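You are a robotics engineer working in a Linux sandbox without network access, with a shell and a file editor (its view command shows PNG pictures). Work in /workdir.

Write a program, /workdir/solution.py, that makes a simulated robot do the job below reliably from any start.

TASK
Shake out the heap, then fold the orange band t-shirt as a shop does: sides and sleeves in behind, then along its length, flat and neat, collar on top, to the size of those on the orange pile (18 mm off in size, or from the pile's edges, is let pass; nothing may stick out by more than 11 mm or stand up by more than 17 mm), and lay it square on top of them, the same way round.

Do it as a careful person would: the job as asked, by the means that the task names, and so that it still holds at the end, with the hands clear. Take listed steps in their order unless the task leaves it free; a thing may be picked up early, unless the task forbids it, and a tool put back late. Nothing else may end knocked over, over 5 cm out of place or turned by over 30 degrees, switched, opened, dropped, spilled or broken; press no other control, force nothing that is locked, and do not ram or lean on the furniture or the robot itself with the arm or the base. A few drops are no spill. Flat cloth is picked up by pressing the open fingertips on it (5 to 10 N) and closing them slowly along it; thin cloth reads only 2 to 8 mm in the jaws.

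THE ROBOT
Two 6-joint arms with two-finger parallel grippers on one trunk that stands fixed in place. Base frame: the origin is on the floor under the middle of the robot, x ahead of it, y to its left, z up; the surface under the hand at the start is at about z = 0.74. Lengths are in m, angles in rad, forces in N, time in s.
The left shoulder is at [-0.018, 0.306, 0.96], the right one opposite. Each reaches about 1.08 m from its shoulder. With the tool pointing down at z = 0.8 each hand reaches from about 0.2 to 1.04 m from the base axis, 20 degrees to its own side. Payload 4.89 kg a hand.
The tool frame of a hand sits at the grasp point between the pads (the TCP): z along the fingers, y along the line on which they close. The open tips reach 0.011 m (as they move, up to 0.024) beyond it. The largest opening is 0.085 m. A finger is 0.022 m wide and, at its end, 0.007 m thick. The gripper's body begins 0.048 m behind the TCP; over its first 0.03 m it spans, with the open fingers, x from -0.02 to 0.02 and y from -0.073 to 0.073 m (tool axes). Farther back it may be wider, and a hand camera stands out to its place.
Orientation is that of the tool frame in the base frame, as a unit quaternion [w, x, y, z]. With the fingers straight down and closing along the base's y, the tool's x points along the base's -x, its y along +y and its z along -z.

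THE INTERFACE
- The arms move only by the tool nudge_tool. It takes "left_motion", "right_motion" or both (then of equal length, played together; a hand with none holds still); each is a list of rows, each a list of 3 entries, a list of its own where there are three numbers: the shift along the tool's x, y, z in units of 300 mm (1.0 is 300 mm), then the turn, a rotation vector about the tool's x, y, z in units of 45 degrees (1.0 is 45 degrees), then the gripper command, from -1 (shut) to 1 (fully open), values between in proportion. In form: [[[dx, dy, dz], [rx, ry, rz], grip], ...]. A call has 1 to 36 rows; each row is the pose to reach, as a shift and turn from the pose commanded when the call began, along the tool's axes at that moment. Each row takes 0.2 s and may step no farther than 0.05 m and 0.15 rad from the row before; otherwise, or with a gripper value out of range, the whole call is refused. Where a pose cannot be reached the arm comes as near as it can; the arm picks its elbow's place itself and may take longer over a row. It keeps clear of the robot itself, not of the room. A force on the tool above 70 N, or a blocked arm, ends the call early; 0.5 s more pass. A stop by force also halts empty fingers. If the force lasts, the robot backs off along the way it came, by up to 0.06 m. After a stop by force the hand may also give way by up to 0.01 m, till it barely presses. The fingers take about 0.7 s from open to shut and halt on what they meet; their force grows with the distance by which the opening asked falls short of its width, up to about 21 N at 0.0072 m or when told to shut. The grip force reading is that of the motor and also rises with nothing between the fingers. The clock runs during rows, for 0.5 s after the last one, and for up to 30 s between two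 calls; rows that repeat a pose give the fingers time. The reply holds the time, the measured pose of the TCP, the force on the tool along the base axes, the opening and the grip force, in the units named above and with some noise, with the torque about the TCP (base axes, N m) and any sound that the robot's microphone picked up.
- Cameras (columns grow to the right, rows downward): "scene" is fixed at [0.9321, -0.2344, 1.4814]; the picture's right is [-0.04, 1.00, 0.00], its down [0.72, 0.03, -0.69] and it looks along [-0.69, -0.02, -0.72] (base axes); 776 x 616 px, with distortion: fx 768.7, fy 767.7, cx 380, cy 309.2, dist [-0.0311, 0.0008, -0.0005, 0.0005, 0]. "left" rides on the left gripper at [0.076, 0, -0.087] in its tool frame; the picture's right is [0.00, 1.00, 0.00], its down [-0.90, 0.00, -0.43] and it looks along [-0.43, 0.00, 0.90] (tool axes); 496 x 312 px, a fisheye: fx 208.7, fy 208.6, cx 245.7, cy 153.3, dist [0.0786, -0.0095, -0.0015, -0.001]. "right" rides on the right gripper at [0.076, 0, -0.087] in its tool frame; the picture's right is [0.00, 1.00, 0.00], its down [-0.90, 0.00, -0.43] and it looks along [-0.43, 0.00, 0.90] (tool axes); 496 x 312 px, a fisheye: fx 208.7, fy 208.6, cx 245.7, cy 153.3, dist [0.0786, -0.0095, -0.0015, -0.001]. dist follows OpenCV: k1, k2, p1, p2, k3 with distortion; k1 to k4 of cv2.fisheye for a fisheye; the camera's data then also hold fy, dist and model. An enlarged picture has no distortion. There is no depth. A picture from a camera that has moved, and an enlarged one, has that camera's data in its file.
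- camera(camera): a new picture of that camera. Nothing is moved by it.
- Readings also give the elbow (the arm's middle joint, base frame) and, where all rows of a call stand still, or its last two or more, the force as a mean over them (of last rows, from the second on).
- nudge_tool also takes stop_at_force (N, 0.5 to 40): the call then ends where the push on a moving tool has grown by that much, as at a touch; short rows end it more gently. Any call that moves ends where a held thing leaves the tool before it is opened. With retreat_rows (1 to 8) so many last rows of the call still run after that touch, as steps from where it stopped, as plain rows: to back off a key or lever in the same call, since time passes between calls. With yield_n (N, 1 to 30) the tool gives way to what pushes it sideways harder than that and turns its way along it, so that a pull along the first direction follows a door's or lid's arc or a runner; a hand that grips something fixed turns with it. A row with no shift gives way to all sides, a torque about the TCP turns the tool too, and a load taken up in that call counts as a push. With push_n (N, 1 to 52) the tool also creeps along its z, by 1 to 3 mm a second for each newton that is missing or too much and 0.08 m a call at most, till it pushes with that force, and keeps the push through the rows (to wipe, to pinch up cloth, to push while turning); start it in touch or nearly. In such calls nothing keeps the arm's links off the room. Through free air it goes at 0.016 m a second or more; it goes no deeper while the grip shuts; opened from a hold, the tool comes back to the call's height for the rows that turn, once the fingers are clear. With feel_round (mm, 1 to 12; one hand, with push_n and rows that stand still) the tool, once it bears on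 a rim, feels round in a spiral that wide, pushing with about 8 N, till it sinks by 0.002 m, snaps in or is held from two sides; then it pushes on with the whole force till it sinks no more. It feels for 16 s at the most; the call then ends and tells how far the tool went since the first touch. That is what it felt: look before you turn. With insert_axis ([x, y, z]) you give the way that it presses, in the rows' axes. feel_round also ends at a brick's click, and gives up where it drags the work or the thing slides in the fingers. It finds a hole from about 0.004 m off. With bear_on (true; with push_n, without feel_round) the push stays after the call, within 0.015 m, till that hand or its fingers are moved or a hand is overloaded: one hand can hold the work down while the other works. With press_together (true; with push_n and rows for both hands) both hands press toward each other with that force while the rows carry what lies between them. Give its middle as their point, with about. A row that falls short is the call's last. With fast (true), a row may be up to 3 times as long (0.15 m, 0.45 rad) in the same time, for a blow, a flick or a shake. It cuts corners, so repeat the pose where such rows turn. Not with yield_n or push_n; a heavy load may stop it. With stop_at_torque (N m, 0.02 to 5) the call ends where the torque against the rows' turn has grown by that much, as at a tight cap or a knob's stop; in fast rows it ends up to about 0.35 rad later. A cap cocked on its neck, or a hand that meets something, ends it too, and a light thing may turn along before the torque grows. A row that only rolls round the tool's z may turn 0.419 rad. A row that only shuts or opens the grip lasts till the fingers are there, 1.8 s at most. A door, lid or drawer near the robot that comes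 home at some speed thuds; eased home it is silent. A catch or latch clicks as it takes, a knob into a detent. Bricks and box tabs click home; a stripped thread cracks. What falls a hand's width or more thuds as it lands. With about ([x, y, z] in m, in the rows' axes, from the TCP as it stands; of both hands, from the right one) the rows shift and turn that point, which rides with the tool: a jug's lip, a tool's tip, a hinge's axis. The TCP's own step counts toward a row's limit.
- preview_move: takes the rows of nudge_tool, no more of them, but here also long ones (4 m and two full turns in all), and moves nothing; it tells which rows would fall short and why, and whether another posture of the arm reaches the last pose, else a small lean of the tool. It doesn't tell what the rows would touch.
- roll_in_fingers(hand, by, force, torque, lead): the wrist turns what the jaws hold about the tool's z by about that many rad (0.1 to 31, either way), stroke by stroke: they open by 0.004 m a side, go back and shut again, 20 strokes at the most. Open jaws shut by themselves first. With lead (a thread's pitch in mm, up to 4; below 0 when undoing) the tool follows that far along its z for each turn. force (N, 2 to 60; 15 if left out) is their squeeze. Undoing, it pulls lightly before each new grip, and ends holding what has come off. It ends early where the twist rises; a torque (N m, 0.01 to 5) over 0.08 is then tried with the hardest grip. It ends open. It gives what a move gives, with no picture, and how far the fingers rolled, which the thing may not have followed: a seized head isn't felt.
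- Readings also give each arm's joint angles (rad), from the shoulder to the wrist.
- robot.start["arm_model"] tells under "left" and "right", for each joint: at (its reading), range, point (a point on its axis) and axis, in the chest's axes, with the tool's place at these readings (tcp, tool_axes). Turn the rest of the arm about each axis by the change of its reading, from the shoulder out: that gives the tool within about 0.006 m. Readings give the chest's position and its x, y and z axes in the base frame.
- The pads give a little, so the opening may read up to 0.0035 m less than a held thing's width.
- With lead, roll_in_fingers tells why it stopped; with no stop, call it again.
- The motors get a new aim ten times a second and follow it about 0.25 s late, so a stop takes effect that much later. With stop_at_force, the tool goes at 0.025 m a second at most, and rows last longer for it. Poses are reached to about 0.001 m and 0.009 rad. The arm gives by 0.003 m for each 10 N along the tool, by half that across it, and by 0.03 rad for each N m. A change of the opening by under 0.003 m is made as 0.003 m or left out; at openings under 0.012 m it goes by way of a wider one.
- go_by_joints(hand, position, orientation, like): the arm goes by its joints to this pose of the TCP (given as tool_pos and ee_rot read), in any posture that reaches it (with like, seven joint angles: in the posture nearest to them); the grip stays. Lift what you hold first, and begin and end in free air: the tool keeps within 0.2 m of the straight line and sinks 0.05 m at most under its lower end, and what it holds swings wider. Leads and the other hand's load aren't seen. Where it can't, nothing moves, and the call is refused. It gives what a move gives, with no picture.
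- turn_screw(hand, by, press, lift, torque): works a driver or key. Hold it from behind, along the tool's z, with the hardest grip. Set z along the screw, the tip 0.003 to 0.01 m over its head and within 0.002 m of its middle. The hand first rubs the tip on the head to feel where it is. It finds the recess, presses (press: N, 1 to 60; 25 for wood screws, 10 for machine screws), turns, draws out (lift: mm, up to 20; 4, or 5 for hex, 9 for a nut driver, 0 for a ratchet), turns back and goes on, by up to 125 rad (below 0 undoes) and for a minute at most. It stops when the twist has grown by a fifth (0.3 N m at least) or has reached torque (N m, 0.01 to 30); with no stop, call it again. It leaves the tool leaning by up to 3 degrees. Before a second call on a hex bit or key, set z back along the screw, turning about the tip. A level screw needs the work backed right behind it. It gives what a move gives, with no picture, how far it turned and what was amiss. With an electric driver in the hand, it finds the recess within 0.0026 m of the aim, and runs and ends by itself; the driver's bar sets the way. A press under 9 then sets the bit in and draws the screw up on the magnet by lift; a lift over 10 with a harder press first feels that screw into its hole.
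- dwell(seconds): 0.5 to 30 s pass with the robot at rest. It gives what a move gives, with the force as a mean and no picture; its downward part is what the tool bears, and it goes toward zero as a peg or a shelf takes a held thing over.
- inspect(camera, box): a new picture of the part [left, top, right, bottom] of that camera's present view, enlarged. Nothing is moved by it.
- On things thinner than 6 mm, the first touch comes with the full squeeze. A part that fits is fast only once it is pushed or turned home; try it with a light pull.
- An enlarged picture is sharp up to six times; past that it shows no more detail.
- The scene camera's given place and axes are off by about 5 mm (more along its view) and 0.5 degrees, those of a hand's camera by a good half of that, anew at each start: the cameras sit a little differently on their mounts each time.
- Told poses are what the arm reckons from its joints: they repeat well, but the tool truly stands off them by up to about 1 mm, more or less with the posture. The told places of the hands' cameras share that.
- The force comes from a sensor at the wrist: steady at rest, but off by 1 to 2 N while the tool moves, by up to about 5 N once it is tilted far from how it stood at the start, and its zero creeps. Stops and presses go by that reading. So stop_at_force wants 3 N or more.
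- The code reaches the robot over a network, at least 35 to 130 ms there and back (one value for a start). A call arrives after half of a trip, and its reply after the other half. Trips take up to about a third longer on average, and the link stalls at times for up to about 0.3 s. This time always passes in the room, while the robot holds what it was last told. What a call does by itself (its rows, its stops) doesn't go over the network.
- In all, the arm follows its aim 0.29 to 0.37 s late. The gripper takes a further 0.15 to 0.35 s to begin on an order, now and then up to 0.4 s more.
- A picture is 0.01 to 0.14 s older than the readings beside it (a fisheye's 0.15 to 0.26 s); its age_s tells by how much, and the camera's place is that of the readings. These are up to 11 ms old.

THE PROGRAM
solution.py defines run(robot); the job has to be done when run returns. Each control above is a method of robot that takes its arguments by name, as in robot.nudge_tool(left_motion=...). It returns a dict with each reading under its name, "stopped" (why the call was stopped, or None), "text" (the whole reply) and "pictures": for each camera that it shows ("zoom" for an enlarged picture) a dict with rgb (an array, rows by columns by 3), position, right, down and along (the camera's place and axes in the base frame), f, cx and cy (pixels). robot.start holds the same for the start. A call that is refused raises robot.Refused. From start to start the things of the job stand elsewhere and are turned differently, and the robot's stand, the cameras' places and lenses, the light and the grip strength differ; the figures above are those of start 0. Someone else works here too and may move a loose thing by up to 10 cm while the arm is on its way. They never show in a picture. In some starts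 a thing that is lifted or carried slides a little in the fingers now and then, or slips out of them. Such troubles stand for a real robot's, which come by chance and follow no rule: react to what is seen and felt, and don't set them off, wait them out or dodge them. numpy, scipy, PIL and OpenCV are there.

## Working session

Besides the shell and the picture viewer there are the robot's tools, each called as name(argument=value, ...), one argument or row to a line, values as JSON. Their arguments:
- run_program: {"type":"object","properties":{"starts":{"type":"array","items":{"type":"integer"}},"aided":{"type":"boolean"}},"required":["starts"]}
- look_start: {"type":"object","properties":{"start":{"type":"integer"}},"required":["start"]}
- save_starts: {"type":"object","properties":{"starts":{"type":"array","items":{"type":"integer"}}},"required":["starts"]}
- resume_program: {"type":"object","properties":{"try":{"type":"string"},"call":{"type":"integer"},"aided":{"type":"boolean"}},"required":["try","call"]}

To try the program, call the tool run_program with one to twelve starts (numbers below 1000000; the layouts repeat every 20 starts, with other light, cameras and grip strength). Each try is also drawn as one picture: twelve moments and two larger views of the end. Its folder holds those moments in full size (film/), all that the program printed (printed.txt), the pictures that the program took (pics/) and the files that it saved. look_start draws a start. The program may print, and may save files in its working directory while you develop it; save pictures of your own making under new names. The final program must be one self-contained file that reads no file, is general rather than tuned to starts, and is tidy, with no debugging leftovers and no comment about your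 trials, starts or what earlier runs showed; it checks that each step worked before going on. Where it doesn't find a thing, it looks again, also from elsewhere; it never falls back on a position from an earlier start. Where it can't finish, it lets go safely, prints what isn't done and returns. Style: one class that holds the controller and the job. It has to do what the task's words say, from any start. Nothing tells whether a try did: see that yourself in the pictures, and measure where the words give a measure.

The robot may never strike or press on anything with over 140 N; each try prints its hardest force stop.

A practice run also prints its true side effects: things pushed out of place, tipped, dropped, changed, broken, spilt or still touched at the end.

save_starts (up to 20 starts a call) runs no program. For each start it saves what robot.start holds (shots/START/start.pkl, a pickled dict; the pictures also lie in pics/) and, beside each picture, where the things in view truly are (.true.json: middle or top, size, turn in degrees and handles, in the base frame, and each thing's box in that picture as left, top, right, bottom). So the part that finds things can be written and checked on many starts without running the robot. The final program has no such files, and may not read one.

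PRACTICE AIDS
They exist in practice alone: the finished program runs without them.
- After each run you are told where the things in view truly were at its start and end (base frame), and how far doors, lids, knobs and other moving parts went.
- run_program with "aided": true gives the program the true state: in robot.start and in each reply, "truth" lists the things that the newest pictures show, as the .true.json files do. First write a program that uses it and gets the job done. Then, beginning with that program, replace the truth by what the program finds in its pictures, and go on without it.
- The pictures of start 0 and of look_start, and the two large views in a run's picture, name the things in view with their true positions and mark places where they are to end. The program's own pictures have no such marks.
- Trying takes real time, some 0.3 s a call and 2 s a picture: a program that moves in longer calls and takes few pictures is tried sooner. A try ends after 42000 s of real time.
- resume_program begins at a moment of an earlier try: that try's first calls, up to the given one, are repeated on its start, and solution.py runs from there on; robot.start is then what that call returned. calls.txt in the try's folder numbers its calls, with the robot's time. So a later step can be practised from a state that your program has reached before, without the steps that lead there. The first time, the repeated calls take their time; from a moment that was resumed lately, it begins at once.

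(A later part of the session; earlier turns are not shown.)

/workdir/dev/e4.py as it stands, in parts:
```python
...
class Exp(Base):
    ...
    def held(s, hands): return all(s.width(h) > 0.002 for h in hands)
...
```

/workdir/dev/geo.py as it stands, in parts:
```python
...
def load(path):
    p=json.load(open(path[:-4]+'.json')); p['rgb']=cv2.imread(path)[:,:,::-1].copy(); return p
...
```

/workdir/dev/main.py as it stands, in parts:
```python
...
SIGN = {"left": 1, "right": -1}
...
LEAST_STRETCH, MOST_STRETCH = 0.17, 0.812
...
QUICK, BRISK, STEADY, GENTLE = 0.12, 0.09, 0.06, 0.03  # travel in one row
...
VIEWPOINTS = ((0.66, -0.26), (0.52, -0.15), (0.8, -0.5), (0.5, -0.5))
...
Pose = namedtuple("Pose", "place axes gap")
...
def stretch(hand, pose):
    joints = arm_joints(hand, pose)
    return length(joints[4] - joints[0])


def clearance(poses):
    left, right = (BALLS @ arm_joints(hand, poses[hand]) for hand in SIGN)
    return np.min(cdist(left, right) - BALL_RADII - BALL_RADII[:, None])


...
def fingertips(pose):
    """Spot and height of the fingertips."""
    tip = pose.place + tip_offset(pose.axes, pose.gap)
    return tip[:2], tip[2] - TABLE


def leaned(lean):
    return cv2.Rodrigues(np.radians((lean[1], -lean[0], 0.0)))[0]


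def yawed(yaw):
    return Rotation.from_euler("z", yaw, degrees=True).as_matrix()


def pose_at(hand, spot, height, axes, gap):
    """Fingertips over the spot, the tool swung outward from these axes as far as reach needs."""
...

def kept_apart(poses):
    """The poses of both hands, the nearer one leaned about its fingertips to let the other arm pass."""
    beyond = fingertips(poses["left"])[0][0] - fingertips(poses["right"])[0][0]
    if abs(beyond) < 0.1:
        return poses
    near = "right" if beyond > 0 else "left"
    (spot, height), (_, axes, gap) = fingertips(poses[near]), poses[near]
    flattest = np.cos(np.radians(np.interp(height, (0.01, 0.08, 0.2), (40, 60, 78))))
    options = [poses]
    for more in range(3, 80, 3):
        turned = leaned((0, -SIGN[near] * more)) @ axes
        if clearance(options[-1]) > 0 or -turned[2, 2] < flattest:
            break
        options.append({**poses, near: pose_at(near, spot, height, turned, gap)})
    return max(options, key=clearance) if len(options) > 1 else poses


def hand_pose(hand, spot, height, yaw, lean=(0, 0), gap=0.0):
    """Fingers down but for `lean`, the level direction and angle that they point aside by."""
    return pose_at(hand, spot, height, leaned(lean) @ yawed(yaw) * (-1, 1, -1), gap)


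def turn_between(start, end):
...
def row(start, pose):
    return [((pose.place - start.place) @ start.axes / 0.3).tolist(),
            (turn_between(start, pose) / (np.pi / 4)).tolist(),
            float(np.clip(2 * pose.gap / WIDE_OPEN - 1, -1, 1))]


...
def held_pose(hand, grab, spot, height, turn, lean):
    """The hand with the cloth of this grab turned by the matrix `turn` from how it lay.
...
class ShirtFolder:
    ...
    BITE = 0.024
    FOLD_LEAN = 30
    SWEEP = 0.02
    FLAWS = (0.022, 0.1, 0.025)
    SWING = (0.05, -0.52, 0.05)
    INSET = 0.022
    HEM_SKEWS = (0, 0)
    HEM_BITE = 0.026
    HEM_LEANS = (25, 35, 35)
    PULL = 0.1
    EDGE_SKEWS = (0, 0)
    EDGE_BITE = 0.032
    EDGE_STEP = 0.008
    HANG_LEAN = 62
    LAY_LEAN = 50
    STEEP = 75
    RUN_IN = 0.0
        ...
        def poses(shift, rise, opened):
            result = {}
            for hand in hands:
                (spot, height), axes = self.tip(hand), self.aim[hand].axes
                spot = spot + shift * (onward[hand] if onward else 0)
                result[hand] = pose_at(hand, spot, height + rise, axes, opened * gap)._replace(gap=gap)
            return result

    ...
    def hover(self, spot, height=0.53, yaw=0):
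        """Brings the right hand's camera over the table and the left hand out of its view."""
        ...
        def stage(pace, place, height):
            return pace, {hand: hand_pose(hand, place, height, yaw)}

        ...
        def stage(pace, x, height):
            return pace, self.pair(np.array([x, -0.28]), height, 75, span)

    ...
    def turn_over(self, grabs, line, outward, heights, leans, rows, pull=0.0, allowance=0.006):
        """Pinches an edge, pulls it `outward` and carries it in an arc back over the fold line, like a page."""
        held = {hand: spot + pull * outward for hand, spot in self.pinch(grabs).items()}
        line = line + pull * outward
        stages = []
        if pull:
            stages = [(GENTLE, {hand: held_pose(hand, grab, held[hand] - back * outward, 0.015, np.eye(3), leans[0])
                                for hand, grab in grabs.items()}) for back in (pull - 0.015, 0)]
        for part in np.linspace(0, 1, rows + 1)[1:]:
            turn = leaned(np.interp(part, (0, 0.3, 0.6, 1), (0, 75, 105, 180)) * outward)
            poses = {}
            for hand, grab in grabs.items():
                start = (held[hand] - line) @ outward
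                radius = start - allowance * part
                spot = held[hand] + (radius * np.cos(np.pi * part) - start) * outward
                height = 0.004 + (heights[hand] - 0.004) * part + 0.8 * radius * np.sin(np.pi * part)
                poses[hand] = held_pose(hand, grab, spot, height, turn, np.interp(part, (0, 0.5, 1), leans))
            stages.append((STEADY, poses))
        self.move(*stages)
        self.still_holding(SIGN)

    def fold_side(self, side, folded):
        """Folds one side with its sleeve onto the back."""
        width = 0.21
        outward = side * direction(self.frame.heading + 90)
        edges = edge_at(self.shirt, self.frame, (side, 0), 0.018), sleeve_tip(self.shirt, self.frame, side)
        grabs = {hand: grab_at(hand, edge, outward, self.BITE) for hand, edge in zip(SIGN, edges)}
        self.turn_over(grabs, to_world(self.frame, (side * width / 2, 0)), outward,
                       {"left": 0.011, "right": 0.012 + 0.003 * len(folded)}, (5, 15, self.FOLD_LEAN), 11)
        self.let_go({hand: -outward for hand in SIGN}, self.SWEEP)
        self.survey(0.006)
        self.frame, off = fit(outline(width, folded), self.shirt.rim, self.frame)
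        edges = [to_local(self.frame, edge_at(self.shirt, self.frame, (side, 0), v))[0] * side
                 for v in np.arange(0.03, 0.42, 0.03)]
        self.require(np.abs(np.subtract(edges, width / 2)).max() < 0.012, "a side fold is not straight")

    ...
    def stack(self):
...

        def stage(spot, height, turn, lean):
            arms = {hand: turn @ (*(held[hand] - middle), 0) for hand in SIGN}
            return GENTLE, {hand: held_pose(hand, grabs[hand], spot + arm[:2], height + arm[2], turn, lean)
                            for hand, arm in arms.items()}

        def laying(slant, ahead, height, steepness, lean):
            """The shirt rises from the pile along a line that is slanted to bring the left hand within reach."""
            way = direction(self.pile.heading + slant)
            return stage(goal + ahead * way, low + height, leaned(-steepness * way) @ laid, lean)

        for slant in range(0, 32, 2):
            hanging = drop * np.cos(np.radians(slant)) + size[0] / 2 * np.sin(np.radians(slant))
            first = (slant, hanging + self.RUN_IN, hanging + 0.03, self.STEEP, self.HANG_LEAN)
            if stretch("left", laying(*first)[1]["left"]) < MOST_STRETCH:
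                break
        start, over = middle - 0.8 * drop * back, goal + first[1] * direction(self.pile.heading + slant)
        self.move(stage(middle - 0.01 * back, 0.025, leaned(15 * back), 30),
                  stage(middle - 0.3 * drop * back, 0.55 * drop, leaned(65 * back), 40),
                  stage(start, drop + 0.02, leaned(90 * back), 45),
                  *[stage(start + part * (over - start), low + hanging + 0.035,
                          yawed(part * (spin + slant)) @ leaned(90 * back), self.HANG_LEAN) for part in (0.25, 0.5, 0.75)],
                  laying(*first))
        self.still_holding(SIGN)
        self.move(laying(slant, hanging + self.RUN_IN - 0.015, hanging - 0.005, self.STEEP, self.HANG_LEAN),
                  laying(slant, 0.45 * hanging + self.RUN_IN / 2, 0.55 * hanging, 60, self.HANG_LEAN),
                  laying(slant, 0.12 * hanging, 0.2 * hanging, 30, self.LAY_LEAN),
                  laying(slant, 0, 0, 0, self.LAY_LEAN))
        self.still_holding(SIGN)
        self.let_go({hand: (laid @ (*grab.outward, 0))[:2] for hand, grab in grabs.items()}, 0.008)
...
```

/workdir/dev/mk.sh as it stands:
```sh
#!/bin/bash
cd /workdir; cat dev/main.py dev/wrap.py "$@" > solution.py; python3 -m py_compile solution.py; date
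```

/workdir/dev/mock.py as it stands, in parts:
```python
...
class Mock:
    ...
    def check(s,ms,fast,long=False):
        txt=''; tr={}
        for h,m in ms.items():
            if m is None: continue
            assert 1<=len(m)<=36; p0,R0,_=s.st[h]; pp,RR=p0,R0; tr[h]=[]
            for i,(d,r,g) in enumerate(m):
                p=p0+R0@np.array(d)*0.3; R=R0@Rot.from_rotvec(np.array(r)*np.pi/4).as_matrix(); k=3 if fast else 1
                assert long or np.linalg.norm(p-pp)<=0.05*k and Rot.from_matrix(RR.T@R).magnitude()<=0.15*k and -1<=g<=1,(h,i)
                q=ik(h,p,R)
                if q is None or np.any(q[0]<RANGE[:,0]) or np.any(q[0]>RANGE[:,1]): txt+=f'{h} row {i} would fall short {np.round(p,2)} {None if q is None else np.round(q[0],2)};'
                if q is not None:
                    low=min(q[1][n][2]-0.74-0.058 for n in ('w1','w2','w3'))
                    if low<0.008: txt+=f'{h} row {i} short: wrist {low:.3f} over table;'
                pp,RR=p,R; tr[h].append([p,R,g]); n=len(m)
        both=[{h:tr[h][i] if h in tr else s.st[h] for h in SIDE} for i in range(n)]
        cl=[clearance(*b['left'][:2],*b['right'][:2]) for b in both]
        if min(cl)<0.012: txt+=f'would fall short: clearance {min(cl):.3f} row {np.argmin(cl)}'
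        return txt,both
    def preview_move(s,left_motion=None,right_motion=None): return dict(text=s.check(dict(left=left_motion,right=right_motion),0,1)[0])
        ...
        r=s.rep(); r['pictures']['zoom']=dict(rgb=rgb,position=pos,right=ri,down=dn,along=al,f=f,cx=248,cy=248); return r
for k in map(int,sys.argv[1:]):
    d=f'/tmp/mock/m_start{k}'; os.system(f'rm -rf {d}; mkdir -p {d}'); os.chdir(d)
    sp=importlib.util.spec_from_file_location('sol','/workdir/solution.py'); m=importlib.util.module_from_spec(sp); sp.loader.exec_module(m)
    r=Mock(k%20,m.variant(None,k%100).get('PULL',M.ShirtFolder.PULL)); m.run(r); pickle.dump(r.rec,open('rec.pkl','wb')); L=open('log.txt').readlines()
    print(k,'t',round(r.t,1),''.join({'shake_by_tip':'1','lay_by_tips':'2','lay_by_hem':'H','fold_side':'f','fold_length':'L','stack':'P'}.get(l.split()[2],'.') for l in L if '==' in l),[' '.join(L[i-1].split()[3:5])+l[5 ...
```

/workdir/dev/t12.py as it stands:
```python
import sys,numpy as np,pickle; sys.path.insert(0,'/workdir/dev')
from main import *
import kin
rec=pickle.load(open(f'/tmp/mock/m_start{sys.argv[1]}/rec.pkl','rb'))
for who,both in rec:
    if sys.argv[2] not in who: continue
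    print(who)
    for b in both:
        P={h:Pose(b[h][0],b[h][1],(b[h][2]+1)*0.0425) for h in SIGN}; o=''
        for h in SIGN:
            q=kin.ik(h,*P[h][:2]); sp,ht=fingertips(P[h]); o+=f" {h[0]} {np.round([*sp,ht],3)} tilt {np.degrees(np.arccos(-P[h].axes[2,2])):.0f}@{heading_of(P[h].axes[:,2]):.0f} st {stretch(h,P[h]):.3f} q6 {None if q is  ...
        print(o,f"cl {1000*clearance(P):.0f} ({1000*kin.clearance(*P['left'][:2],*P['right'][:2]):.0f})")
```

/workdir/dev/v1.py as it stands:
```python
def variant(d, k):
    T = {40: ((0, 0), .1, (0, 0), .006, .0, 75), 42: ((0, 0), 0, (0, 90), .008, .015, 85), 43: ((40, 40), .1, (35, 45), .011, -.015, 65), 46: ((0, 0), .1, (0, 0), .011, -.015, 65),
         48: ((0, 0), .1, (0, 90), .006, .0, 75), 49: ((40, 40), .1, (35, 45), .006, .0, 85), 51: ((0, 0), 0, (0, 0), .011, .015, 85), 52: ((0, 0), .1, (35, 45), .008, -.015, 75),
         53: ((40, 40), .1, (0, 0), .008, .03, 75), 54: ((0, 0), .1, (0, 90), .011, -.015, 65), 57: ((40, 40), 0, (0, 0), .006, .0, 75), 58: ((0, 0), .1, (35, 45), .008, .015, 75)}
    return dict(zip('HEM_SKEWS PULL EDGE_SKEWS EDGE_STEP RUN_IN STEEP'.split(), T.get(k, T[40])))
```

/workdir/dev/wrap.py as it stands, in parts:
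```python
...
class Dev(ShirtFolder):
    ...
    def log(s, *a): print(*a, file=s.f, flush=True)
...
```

```bash
cd /workdir && cat dev/p1.py && python3 - <<'E'
s=open('/workdir/dev/main.py').read()
a=s.index('def kept_apart'); b=s.index('def hand_pose')
s=s[:a]+'''def kept_apart(poses):
    """The poses of both hands, one of them swung about its fingertips to let the other arm pass.

    Where the arms cross, the nearer hand lies down; side by side, the left one turns its wrist forward.
    """
    beyond = fingertips(poses["left"])[0][0] - fingertips(poses["right"])[0][0]
    hand = "right" if beyond > 0.1 else "left"
    (spot, height), (_, axes, gap) = fingertips(poses[hand]), poses[hand]
    flattest = min(np.cos(np.radians(np.interp(height, (0.01, 0.08, 0.2), (40, 60, 78)))), -axes[2, 2] - 0.001)
    options = [(clearance(poses), 0, poses)]
    for more in range(3, 80, 3):
        turned = (leaned((0, -SIGN[hand] * more)) if abs(beyond) > 0.1 else yawed(-more)) @ axes
        if options[-1][0] > 0 or -turned[2, 2] < flattest:
            break
        option = {**poses, hand: pose_at(hand, spot, height, turned, gap)}
        if stretch(hand, option[hand]) > MOST_STRETCH:
            break
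        options.append((clearance(option), more, option))
    return max(options)[2]


'''+s[b:]
s=s.replace("np.interp(part, (0, 0.5, 1), leans))","np.interp(part, (0, 0.5, 1), leans[hand]))").replace("np.eye(3), leans[0])","np.eye(3), leans[hand][0])")
s=s.replace("(5, 15, self.FOLD_LEAN), 11)","dict.fromkeys(SIGN, (5, 15, self.FOLD_LEAN)), 11)")
s=s.replace("HEM_LEANS = (25, 35, 35)",'HEM_LEANS = {"left": (22, 30, 15), "right": (15, 15, 12)}')
s=s.replace('''        def stage(spot, height, turn, lean):
            arms = {hand: turn @ (*(held[hand] - middle), 0) for hand in SIGN}
            return GENTLE, {hand: held_pose(hand, grabs[hand], spot + arm[:2], height + arm[2], turn, lean)
                            for hand, arm in arms.items()}
''','''        def stage(spot, height, turn, *leans):
            arms = {hand: turn @ (*(held[hand] - middle), 0) for hand in SIGN}
            return GENTLE, {hand: held_pose(hand, grabs[hand], spot + arm[:2], height + arm[2], turn, lean)
                            for (hand, arm), lean in zip(arms.items(), leans)}
''')
s=s.replace("leaned(-steepness * way) @ laid, lean)","leaned(-steepness * way) @ laid, lean, lean if self.EDGE_SKEWS[1] < 60 else min(lean, 35))")
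s=s.replace("leaned(15 * back), 30)","leaned(15 * back), 25, 18)").replace("leaned(65 * back), 40)","leaned(65 * back), 35, 15)").replace("leaned(90 * back), 45)","leaned(90 * back), 45, 15)")
s=s.replace("@ leaned(90 * back), self.HANG_LEAN) for part in (0.25, 0.5, 0.75)]","@ leaned(90 * back), self.HANG_LEAN, lean)\n                    for part, lean in ((0.25, 15), (0.5, 20), (0.75, 40))]")
open('/workdir/dev/main.py','w').write(s)
s=open('/workdir/dev/mock.py').read()
s=s.replace("cl=[clearance(*b['left'][:2],*b['right'][:2]) for b in both]","cl=[M.clearance({h:M.Pose(*b[h]) for h in SIDE}) for b in both]").replace("if min(cl)<0.012:","if min(cl)<-0.006:")
s=s.replace("for k in map(int,sys.argv[1:]):\n","def one(k):\n")+"import multiprocessing as mp\nwith mp.Pool(4) as p: p.map(one,list(map(int,sys.argv[1:])),1)\n"
s=s.replace("l[5:150]","l[7:110].replace('would fall short','').strip()")
open('/workdir/dev/mock.py','w').write(s)
E
nproc; ./dev/mk.sh dev/v1.py; time python3 dev/mock.py 340 342 343 346 348 349 351 352 353 354 357 358
```

```text
def run(robot):
    import pickle
    d = Dev(robot)
    d.hover(VIEWPOINTS[0], 0.3)
    rec = pickle.load(open(f'/tmp/mock/m_start{320 + d.k % 20}/rec.pkl', 'rb'))
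    for i, (who, both) in enumerate(rec):
        mo = {h + '_motion': [row(d.aim[h], Pose(b[h][0], b[h][1], (b[h][2] + 1) * 0.0425)) for b in both] for h in SIGN}
        try:
            t = robot.preview_move(**mo)['text']
        except robot.Refused as e: t = 'REFUSED ' + str(e)
        d.log('PREV', i, who, len(both), t.replace('\n', ' / ')[:700])
2
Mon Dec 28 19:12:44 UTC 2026
342 t 153.4 .122HffLP []
349 t 158.8 .12HHffLP []
353 t 157.0 .12HHffLP []
346 t 155.2 .122HffLP ["nudg pinch<pinch(8)': clearance -0.027 row 7']"]
348 t 140.4 .12HffLP ["nudg let_go<stack(6)'right row 4  [ 0.29 -0.68  0.82] [-1.73 -0.03  2.87  2.92  0.97  0.15];']"]
354 t 154.8 .122HffLP []
343 t 158.2 .12HHffLP []
352 t 139.2 .12HffLP []
357 t 157.6 .12HHffLP ["nudg stack<stack(26)': clearance -0.034 row 16']"]
real	0m35.369s
user	1m3.448s
sys	0m4.055s
```

```bash
cd /workdir && sed -i "s/if 'short' in l or 'FAIL' in l\])/if 'short' in l or 'FAIL' in l],flush=True)/" dev/mock.py && python3 dev/mock.py 340 351 358; grep -B3 short /tmp/mock/m_start346/log.txt | cut -c1-170; python3 dev/t12.py 357 'stack<stack' 2>/dev/null| sed -n '8,42p' | awk 'NR%2' | cut -c1-150;  python3 dev/t12.py 340 'stack<stack' 2>/dev/null| tail -17 | awk 'NR%2' | cut -c1-150
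```

```text
340 t 141.2 .12HffLP ["nudg stack<stack(30)': clearance -0.017 row 17']"]
351 t 158.4 .12HHffLP ["nudg pinch<pinch(8)': clearance -0.024 row 7']", "nudg stack<stack(27)': clearance -0.039 row 17']"]
358 t 153.6 .122HffLP []
#87 [8] t=110.6 nudg hover<stack(4)  l [0.5,0.2,1.01] F[0,0,0] w0.085 | r [0.66,-0.26,1.05] F[0,0,0] w0.085
#88 [8] t=113.0 nudg pinch<pinch(9)  l [0.578,-0.182,0.768] F[0,0,0] w0.048 | r [0.778,-0.182,0.768] F[0,0,0] w0.048
#89 [8] t=115.2 nudg pinch<pinch(8)  l [0.587,-0.178,0.765] F[0,0,0] w0.005 | r [0.769,-0.182,0.763] F[0,0,0] w0.005
    ! ['would fall short: clearance -0.027 row 7']
 l [ 0.602 -0.344  0.118] tilt 35@0 st 0.760 q6 1.3 r [ 0.754 -0.344  0.118] tilt 15@-180 st 0.683 q6 0.4 cl 6 (66)
 l [ 0.603 -0.38   0.156] tilt 43@-16 st 0.748 q6 1.1 r [ 0.754 -0.38   0.156] tilt 15@-180 st 0.692 q6 0.2 cl 8 (43)
 l [ 0.603 -0.416  0.194] tilt 53@-28 st 0.746 q6 1.0 r [ 0.754 -0.416  0.195] tilt 15@-180 st 0.704 q6 -0.0 cl 0 (35)
 l [ 0.602 -0.451  0.234] tilt 63@-37 st 0.753 q6 0.9 r [ 0.754 -0.451  0.234] tilt 15@-180 st 0.720 q6 -0.2 cl 0 (40)
 l [ 0.593 -0.458  0.273] tilt 77@-38 st 0.756 q6 0.9 r [ 0.738 -0.487  0.273] tilt 15@168 st 0.725 q6 -0.1 cl 4 (45)
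 l [ 0.583 -0.464  0.312] tilt 76@-33 st 0.770 q6 0.6 r [ 0.723 -0.524  0.312] tilt 15@157 st 0.734 q6 0.0 cl -34 (6)
 l [ 0.578 -0.477  0.312] tilt 75@-45 st 0.757 q6 0.3 r [ 0.695 -0.569  0.312] tilt 18@141 st 0.727 q6 0.2 cl 2 (52)
 l [ 0.576 -0.492  0.312] tilt 65@-55 st 0.764 q6 0.0 r [ 0.664 -0.611  0.311] tilt 27@125 st 0.732 q6 0.3 cl 28 (89)
 l [ 0.576 -0.509  0.312] tilt 62@-69 st 0.783 q6 -0.2 r [ 0.63  -0.651  0.312] tilt 40@111 st 0.744 q6 0.4 cl 81 (141)
 l [ 0.583 -0.536  0.296] tilt 66@-65 st 0.801 q6 -0.4 r [ 0.591 -0.681  0.32 ] tilt 54@91 st 0.723 q6 0.2 cl 91 (153)
stack<stack
 l [ 0.571 -0.549  0.254] tilt 65@-78 st 0.812 q6 -0.6 r [ 0.556 -0.696  0.29 ] tilt 62@84 st 0.689 q6 0.1 cl 138 (201)
 l [ 0.535 -0.548  0.221] tilt 64@-85 st 0.799 q6 -0.8 r [ 0.517 -0.694  0.256] tilt 62@83 st 0.648 q6 -0.0 cl 139 (200)
 l [ 0.498 -0.547  0.189] tilt 63@-92 st 0.789 q6 -0.9 r [ 0.478 -0.693  0.222] tilt 62@82 st 0.609 q6 -0.1 cl 136 (193)
 l [ 0.462 -0.545  0.156] tilt 62@-99 st 0.781 q6 -1.0 r [ 0.439 -0.692  0.188] tilt 62@81 st 0.573 q6 -0.3 cl 129 (179)
 l [ 0.434 -0.544  0.126] tilt 57@-102 st 0.774 q6 -1.3 r [ 0.405 -0.69   0.152] tilt 57@80 st 0.529 q6 -0.4 cl 107 (161)
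 l [ 0.406 -0.543  0.096] tilt 53@-104 st 0.768 q6 -1.6 r [ 0.372 -0.689  0.117] tilt 52@77 st 0.483 q6 -0.6 cl 82 (136)
 l [ 0.384 -0.542  0.069] tilt 50@-105 st 0.763 q6 -1.9 r [ 0.345 -0.688  0.081] tilt 50@75 st 0.448 q6 -0.9 cl 66 (116)
 l [ 0.527 -0.575  0.269] tilt 65@-72 st 0.811 q6 -0.5 r [ 0.556 -0.719  0.31 ] tilt 62@102 st 0.763 q6 -0.1 cl 54 (107)
 l [ 0.502 -0.582  0.235] tilt 63@-77 st 0.808 q6 -0.5 r [ 0.53  -0.726  0.275] tilt 62@101 st 0.736 q6 -0.1 cl 58 (112)
 l [ 0.467 -0.592  0.203] tilt 63@-79 st 0.802 q6 -0.6 r [ 0.492 -0.737  0.241] tilt 62@100 st 0.705 q6 -0.2 cl 42 (98)
 l [ 0.433 -0.602  0.17 ] tilt 62@-81 st 0.798 q6 -0.7 r [ 0.455 -0.748  0.207] tilt 62@98 st 0.677 q6 -0.3 cl 23 (80)
 l [ 0.402 -0.611  0.139] tilt 62@-85 st 0.799 q6 -0.9 r [ 0.419 -0.758  0.172] tilt 59@97 st 0.647 q6 -0.5 cl 12 (66)
 l [ 0.375 -0.619  0.109] tilt 60@-90 st 0.803 q6 -1.3 r [ 0.387 -0.767  0.136] tilt 54@95 st 0.610 q6 -0.7 cl 8 (61)
 l [ 0.349 -0.626  0.08 ] tilt 57@-94 st 0.810 q6 -1.6 r [ 0.354 -0.777  0.101] tilt 50@92 st 0.573 q6 -0.9 cl 1 (53)
 l [ 0.337 -0.63   0.064] tilt 60@-95 st 0.811 q6 -2.0 r [ 0.34  -0.781  0.072] tilt 50@91 st 0.561 q6 -1.2 cl 4 (51)
 l [ 0.325 -0.633  0.044] tilt 62@-93 st 0.812 q6 -2.3 r [ 0.325 -0.785  0.044] tilt 50@90 st 0.553 q6 -1.4 cl 2 (40)
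```

```bash
cd /workdir && python3 - <<'E'
s=open('/workdir/dev/main.py').read()
s=s.replace("@ leaned(90 * back), self.HANG_LEAN, lean)\n                    for part, lean in ((0.25, 15), (0.5, 20), (0.75, 40))]","@ leaned(90 * back), *leans)\n                    for part, *leans in ((0.25, 30, 12), (0.5, 40, 15), (0.75, 55, 35))]")
s=s.replace("leaned(65 * back), 35, 15)","leaned(65 * back), 30, 15)").replace("leaned(90 * back), 45, 15)","leaned(90 * back), 30, 12)").replace("min(lean, 35)","min(lean, 25)")
open('/workdir/dev/main.py','w').write(s)
s=open('/workdir/dev/v1.py').read()
s=s.replace('.006','.005').replace('.008','.0065').replace('.011','.008')
open('/workdir/dev/v1.py','w').write(s)
E
./dev/mk.sh dev/v1.py; time python3 dev/mock.py 340 342 343 346 348 349 351 352 353 354 357 358
cat > dev/p1.py <<'E'

def run(robot):
    d = Dev(robot)
    d.hover(VIEWPOINTS[0], 0.3)
    rec = pickle.load(open(f'/tmp/mock/m_start{340 + d.k % 20}/rec.pkl', 'rb')); on = False
    for i, (who, both) in enumerate(rec):
        on = on or 'fold_length' in who
        if not on and 'lay_by_hem' not in who and 'fold_side' not in who: continue
        mo = {h + '_motion': [row(d.aim[h], Pose(b[h][0], b[h][1], (b[h][2] + 1) * 0.0425)) for b in both] for h in SIGN}
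        try:
            t = robot.preview_move(**mo)['text']
        except robot.Refused as e: t = 'REFUSED ' + str(e)
        d.log('PREV', i, who, len(both), t.replace('\n', ' / ')[:700])
E
```

```text
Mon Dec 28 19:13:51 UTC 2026
346 t 154.8 .122HffLP []
340 t 141.2 .12HffLP []
342 t 153.6 .122HffLP []
343 t 158.2 .12HHffLP []
348 t 140.2 .12HffLP []
349 t 158.8 .12HHffLP []
351 t 158.0 .12HHffLP []
352 t 139.2 .12HffLP []
357 t 157.6 .12HHffLP []
353 t 157.0 .12HHffLP []
354 t 154.8 .122HffLP []
358 t 153.6 .122HffLP []
real	0m33.589s
user	1m2.291s
sys	0m3.204s
```

```bash
cd /workdir && ./dev/mk.sh dev/v1.py dev/p1.py
```

```text
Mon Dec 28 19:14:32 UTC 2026
```

run_program(
  starts=[280,283,286,288,293,298],
  aided=true,
)

```text
start 280: the program ran to its end; ended at 5 s after 35 calls; force stops 0; side effects: none; picture: runs/013_start280/film.png
truly, at the start (base frame, m): orange band t-shirt middle [0.518, -0.33, 0.775], its own corners (two of the hem, then the upper outer ends) [[0.438, -0.326, 0.742], [0.514, -0.307, 0.741], [0.536, -0.428, 0.741], [0.458, -0.257, 0.743]], the middle of its top edge [0.61, -0.383, 0.741], 17% lying open; folded orange t-shirt middle [0.42, -0.708, 0.771], turned -90.0 degrees; folded orange t-shirt middle [0.429, -0.705, 0.75], turned -93.0 degrees; red patch lead middle [0.45, 0.045, 0.743]; red patch plug middle [0.317, 0.031, 0.747], turned -100.0 degrees; red patch plug middle [0.317, 0.059, 0.747], turned -134.0 degrees; blue patch lead middle [0.45, -0.865, 0.743]; blue patch plug middle [0.317, -0.851, 0.747], turned -116.0 degrees; yellow patch plug middle [0.657, -0.781, 0.747], turned -101.0 degrees; blue patch plug middle [0.317, -0.879, 0.747], turned -100.0 degrees; yellow patch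 plug middle [0.657, -0.809, 0.747], turned -167.0 degrees; green patch plug middle [0.657, -0.846, 0.747], turned -127.0 degrees
truly, at the end (base frame, m): orange band t-shirt middle [0.518, -0.33, 0.775], its own corners (two of the hem, then the upper outer ends) [[0.438, -0.326, 0.742], [0.514, -0.307, 0.741], [0.536, -0.428, 0.741], [0.458, -0.257, 0.743]], the middle of its top edge [0.61, -0.383, 0.741], 17% lying open; red patch lead middle [0.45, 0.045, 0.743]; red patch plug middle [0.317, 0.059, 0.747], turned -134.0 degrees; red patch plug middle [0.317, 0.031, 0.747], turned -100.0 degrees

start 283: the program ran to its end; ended at 6 s after 39 calls; force stops 0; side effects: none; picture: runs/013_start283/film.png
truly, at the start (base frame, m): orange band t-shirt middle [0.519, -0.33, 0.775], its own corners (two of the hem, then the upper outer ends) [[0.438, -0.325, 0.742], [0.514, -0.307, 0.741], [0.536, -0.428, 0.741], [0.458, -0.257, 0.743]], the middle of its top edge [0.61, -0.382, 0.741], 17% lying open; red patch lead middle [0.45, 0.046, 0.743]; folded orange t-shirt middle [0.45, -0.651, 0.771], turned -73.0 degrees; red patch plug middle [0.317, 0.031, 0.747], turned -100.0 degrees; red patch plug middle [0.317, 0.059, 0.747], turned -134.0 degrees; folded orange t-shirt middle [0.46, -0.638, 0.75], turned -75.0 degrees
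truly, at the end (base frame, m): orange band t-shirt middle [0.519, -0.33, 0.775], its own corners (two of the hem, then the upper outer ends) [[0.438, -0.325, 0.742], [0.514, -0.307, 0.741], [0.536, -0.428, 0.741], [0.458, -0.257, 0.743]], the middle of its top edge [0.61, -0.382, 0.741], 17% lying open; red patch lead middle [0.45, 0.046, 0.743]; red patch plug middle [0.317, 0.059, 0.747], turned -134.0 degrees; red patch plug middle [0.317, 0.031, 0.747], turned -100.0 degrees

start 286: the program ran to its end; ended at 4 s after 35 calls; force stops 0; side effects: none; picture: runs/013_start286/film.png
truly, at the start (base frame, m): orange band t-shirt middle [0.501, -0.35, 0.775], its own corners (two of the hem, then the upper outer ends) [[0.582, -0.354, 0.742], [0.506, -0.373, 0.741], [0.484, -0.252, 0.741], [0.562, -0.423, 0.743]], the middle of its top edge [0.41, -0.297, 0.741], 17% lying open; folded orange t-shirt middle [0.476, -0.624, 0.771], turned -110.0 degrees; folded orange t-shirt middle [0.486, -0.622, 0.75], turned -112.0 degrees; red patch lead middle [0.45, 0.045, 0.743]; red patch plug middle [0.317, 0.031, 0.747], turned -100.0 degrees; red patch plug middle [0.317, 0.059, 0.747], turned -134.0 degrees
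truly, at the end (base frame, m): orange band t-shirt middle [0.501, -0.35, 0.775], its own corners (two of the hem, then the upper outer ends) [[0.582, -0.354, 0.742], [0.506, -0.373, 0.741], [0.484, -0.252, 0.741], [0.562, -0.423, 0.743]], the middle of its top edge [0.41, -0.297, 0.741], 17% lying open; red patch lead middle [0.45, 0.045, 0.743]; red patch plug middle [0.317, 0.059, 0.747], turned -134.0 degrees; red patch plug middle [0.317, 0.031, 0.747], turned -100.0 degrees

start 288: the program ran to its end; ended at 5 s after 35 calls; force stops 0; side effects: none; picture: runs/013_start288/film.png
truly, at the start (base frame, m): orange band t-shirt middle [0.502, -0.35, 0.775], its own corners (two of the hem, then the upper outer ends) [[0.582, -0.354, 0.742], [0.506, -0.373, 0.741], [0.485, -0.252, 0.741], [0.562, -0.423, 0.743]], the middle of its top edge [0.41, -0.297, 0.741], 17% lying open; folded orange t-shirt middle [0.446, -0.633, 0.771], turned -106.0 degrees; folded orange t-shirt middle [0.456, -0.634, 0.75], turned -108.0 degrees; red patch lead middle [0.45, 0.046, 0.743]; red patch plug middle [0.317, 0.031, 0.747], turned -100.0 degrees; red patch plug middle [0.317, 0.059, 0.747], turned -134.0 degrees
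truly, at the end (base frame, m): orange band t-shirt middle [0.502, -0.35, 0.775], its own corners (two of the hem, then the upper outer ends) [[0.582, -0.354, 0.742], [0.506, -0.373, 0.741], [0.485, -0.252, 0.741], [0.562, -0.423, 0.743]], the middle of its top edge [0.41, -0.297, 0.741], 17% lying open; red patch lead middle [0.45, 0.046, 0.743]; red patch plug middle [0.317, 0.059, 0.747], turned -134.0 degrees; red patch plug middle [0.317, 0.031, 0.747], turned -100.0 degrees

start 293: the program ran to its end; ended at 3 s after 39 calls; force stops 0; side effects: none; picture: runs/013_start293/film.png
truly, at the start (base frame, m): orange band t-shirt middle [0.502, -0.35, 0.775], its own corners (two of the hem, then the upper outer ends) [[0.582, -0.354, 0.742], [0.506, -0.373, 0.741], [0.485, -0.252, 0.741], [0.562, -0.423, 0.743]], the middle of its top edge [0.41, -0.297, 0.741], 17% lying open; red patch lead middle [0.45, 0.046, 0.743]; folded orange t-shirt middle [0.487, -0.629, 0.771], turned -68.0 degrees; folded orange t-shirt middle [0.495, -0.618, 0.75], turned -71.0 degrees; red patch plug middle [0.317, 0.031, 0.747], turned -100.0 degrees; red patch plug middle [0.317, 0.059, 0.747], turned -134.0 degrees
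truly, at the end (base frame, m): orange band t-shirt middle [0.502, -0.35, 0.775], its own corners (two of the hem, then the upper outer ends) [[0.582, -0.354, 0.742], [0.506, -0.373, 0.741], [0.485, -0.252, 0.741], [0.562, -0.423, 0.743]], the middle of its top edge [0.41, -0.297, 0.741], 17% lying open; red patch lead middle [0.45, 0.046, 0.743]; red patch plug middle [0.317, 0.059, 0.747], turned -134.0 degrees; red patch plug middle [0.317, 0.031, 0.747], turned -100.0 degrees

start 298: the program ran to its end; ended at 6 s after 35 calls; force stops 0; side effects: none; picture: runs/013_start298/film.png
truly, at the start (base frame, m): orange band t-shirt middle [0.502, -0.35, 0.775], its own corners (two of the hem, then the upper outer ends) [[0.582, -0.354, 0.742], [0.506, -0.373, 0.741], [0.485, -0.252, 0.741], [0.562, -0.423, 0.743]], the middle of its top edge [0.41, -0.297, 0.741], 17% lying open; folded orange t-shirt middle [0.498, -0.625, 0.771], turned -71.0 degrees; folded orange t-shirt middle [0.507, -0.612, 0.75], turned -74.0 degrees; red patch lead middle [0.45, 0.046, 0.743]; yellow patch plug middle [0.657, -0.781, 0.747], turned -101.0 degrees; yellow patch plug middle [0.657, -0.809, 0.747], turned -167.0 degrees; blue patch lead middle [0.451, -0.865, 0.743]; green patch plug middle [0.657, -0.846, 0.747], turned -127.0 degrees; red patch plug middle [0.317, 0.031, 0.747], turned -100.0 degrees; red patch plug middle [0.317, 0.059, 0.747], turned -134.0 degrees; green patch plug middle [0.657, -0.874, 0.747], turned -100.0 degrees; blue patch plug middle [0.317, -0.851, 0.747], turned -116.0 degrees; yellow patch lead middle [0.791, -0.794, 0.743]; blue patch plug middle [0.317, -0.879, 0.747], turned -100.0 degrees
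truly, at the end (base frame, m): orange band t-shirt middle [0.502, -0.35, 0.775], its own corners (two of the hem, then the upper outer ends) [[0.582, -0.354, 0.742], [0.506, -0.373, 0.741], [0.485, -0.252, 0.741], [0.562, -0.423, 0.743]], the middle of its top edge [0.41, -0.297, 0.741], 17% lying open; red patch lead middle [0.45, 0.046, 0.743]; red patch plug middle [0.317, 0.059, 0.747], turned -134.0 degrees; red patch plug middle [0.317, 0.031, 0.747], turned -100.0 degrees
```

```bash
cd /workdir && for k in 280 283 286 288 293 298; do echo == $k; grep PREV runs/013_start$k/log.txt | grep -i -E "short|REFUSED" | cut -c1-420; done; grep PREV runs/013_start280/log.txt | head -2 | cut -c1-300
```

```text
== 280
== 283
== 286
== 288
== 293
== 298
PREV 21 hang<lay_by_hem 8 every row is in reach
PREV 22 hang<lay_by_hem 2 every row is in reach
```

```bash
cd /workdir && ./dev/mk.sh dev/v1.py
```

```text
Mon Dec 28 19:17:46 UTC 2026
```

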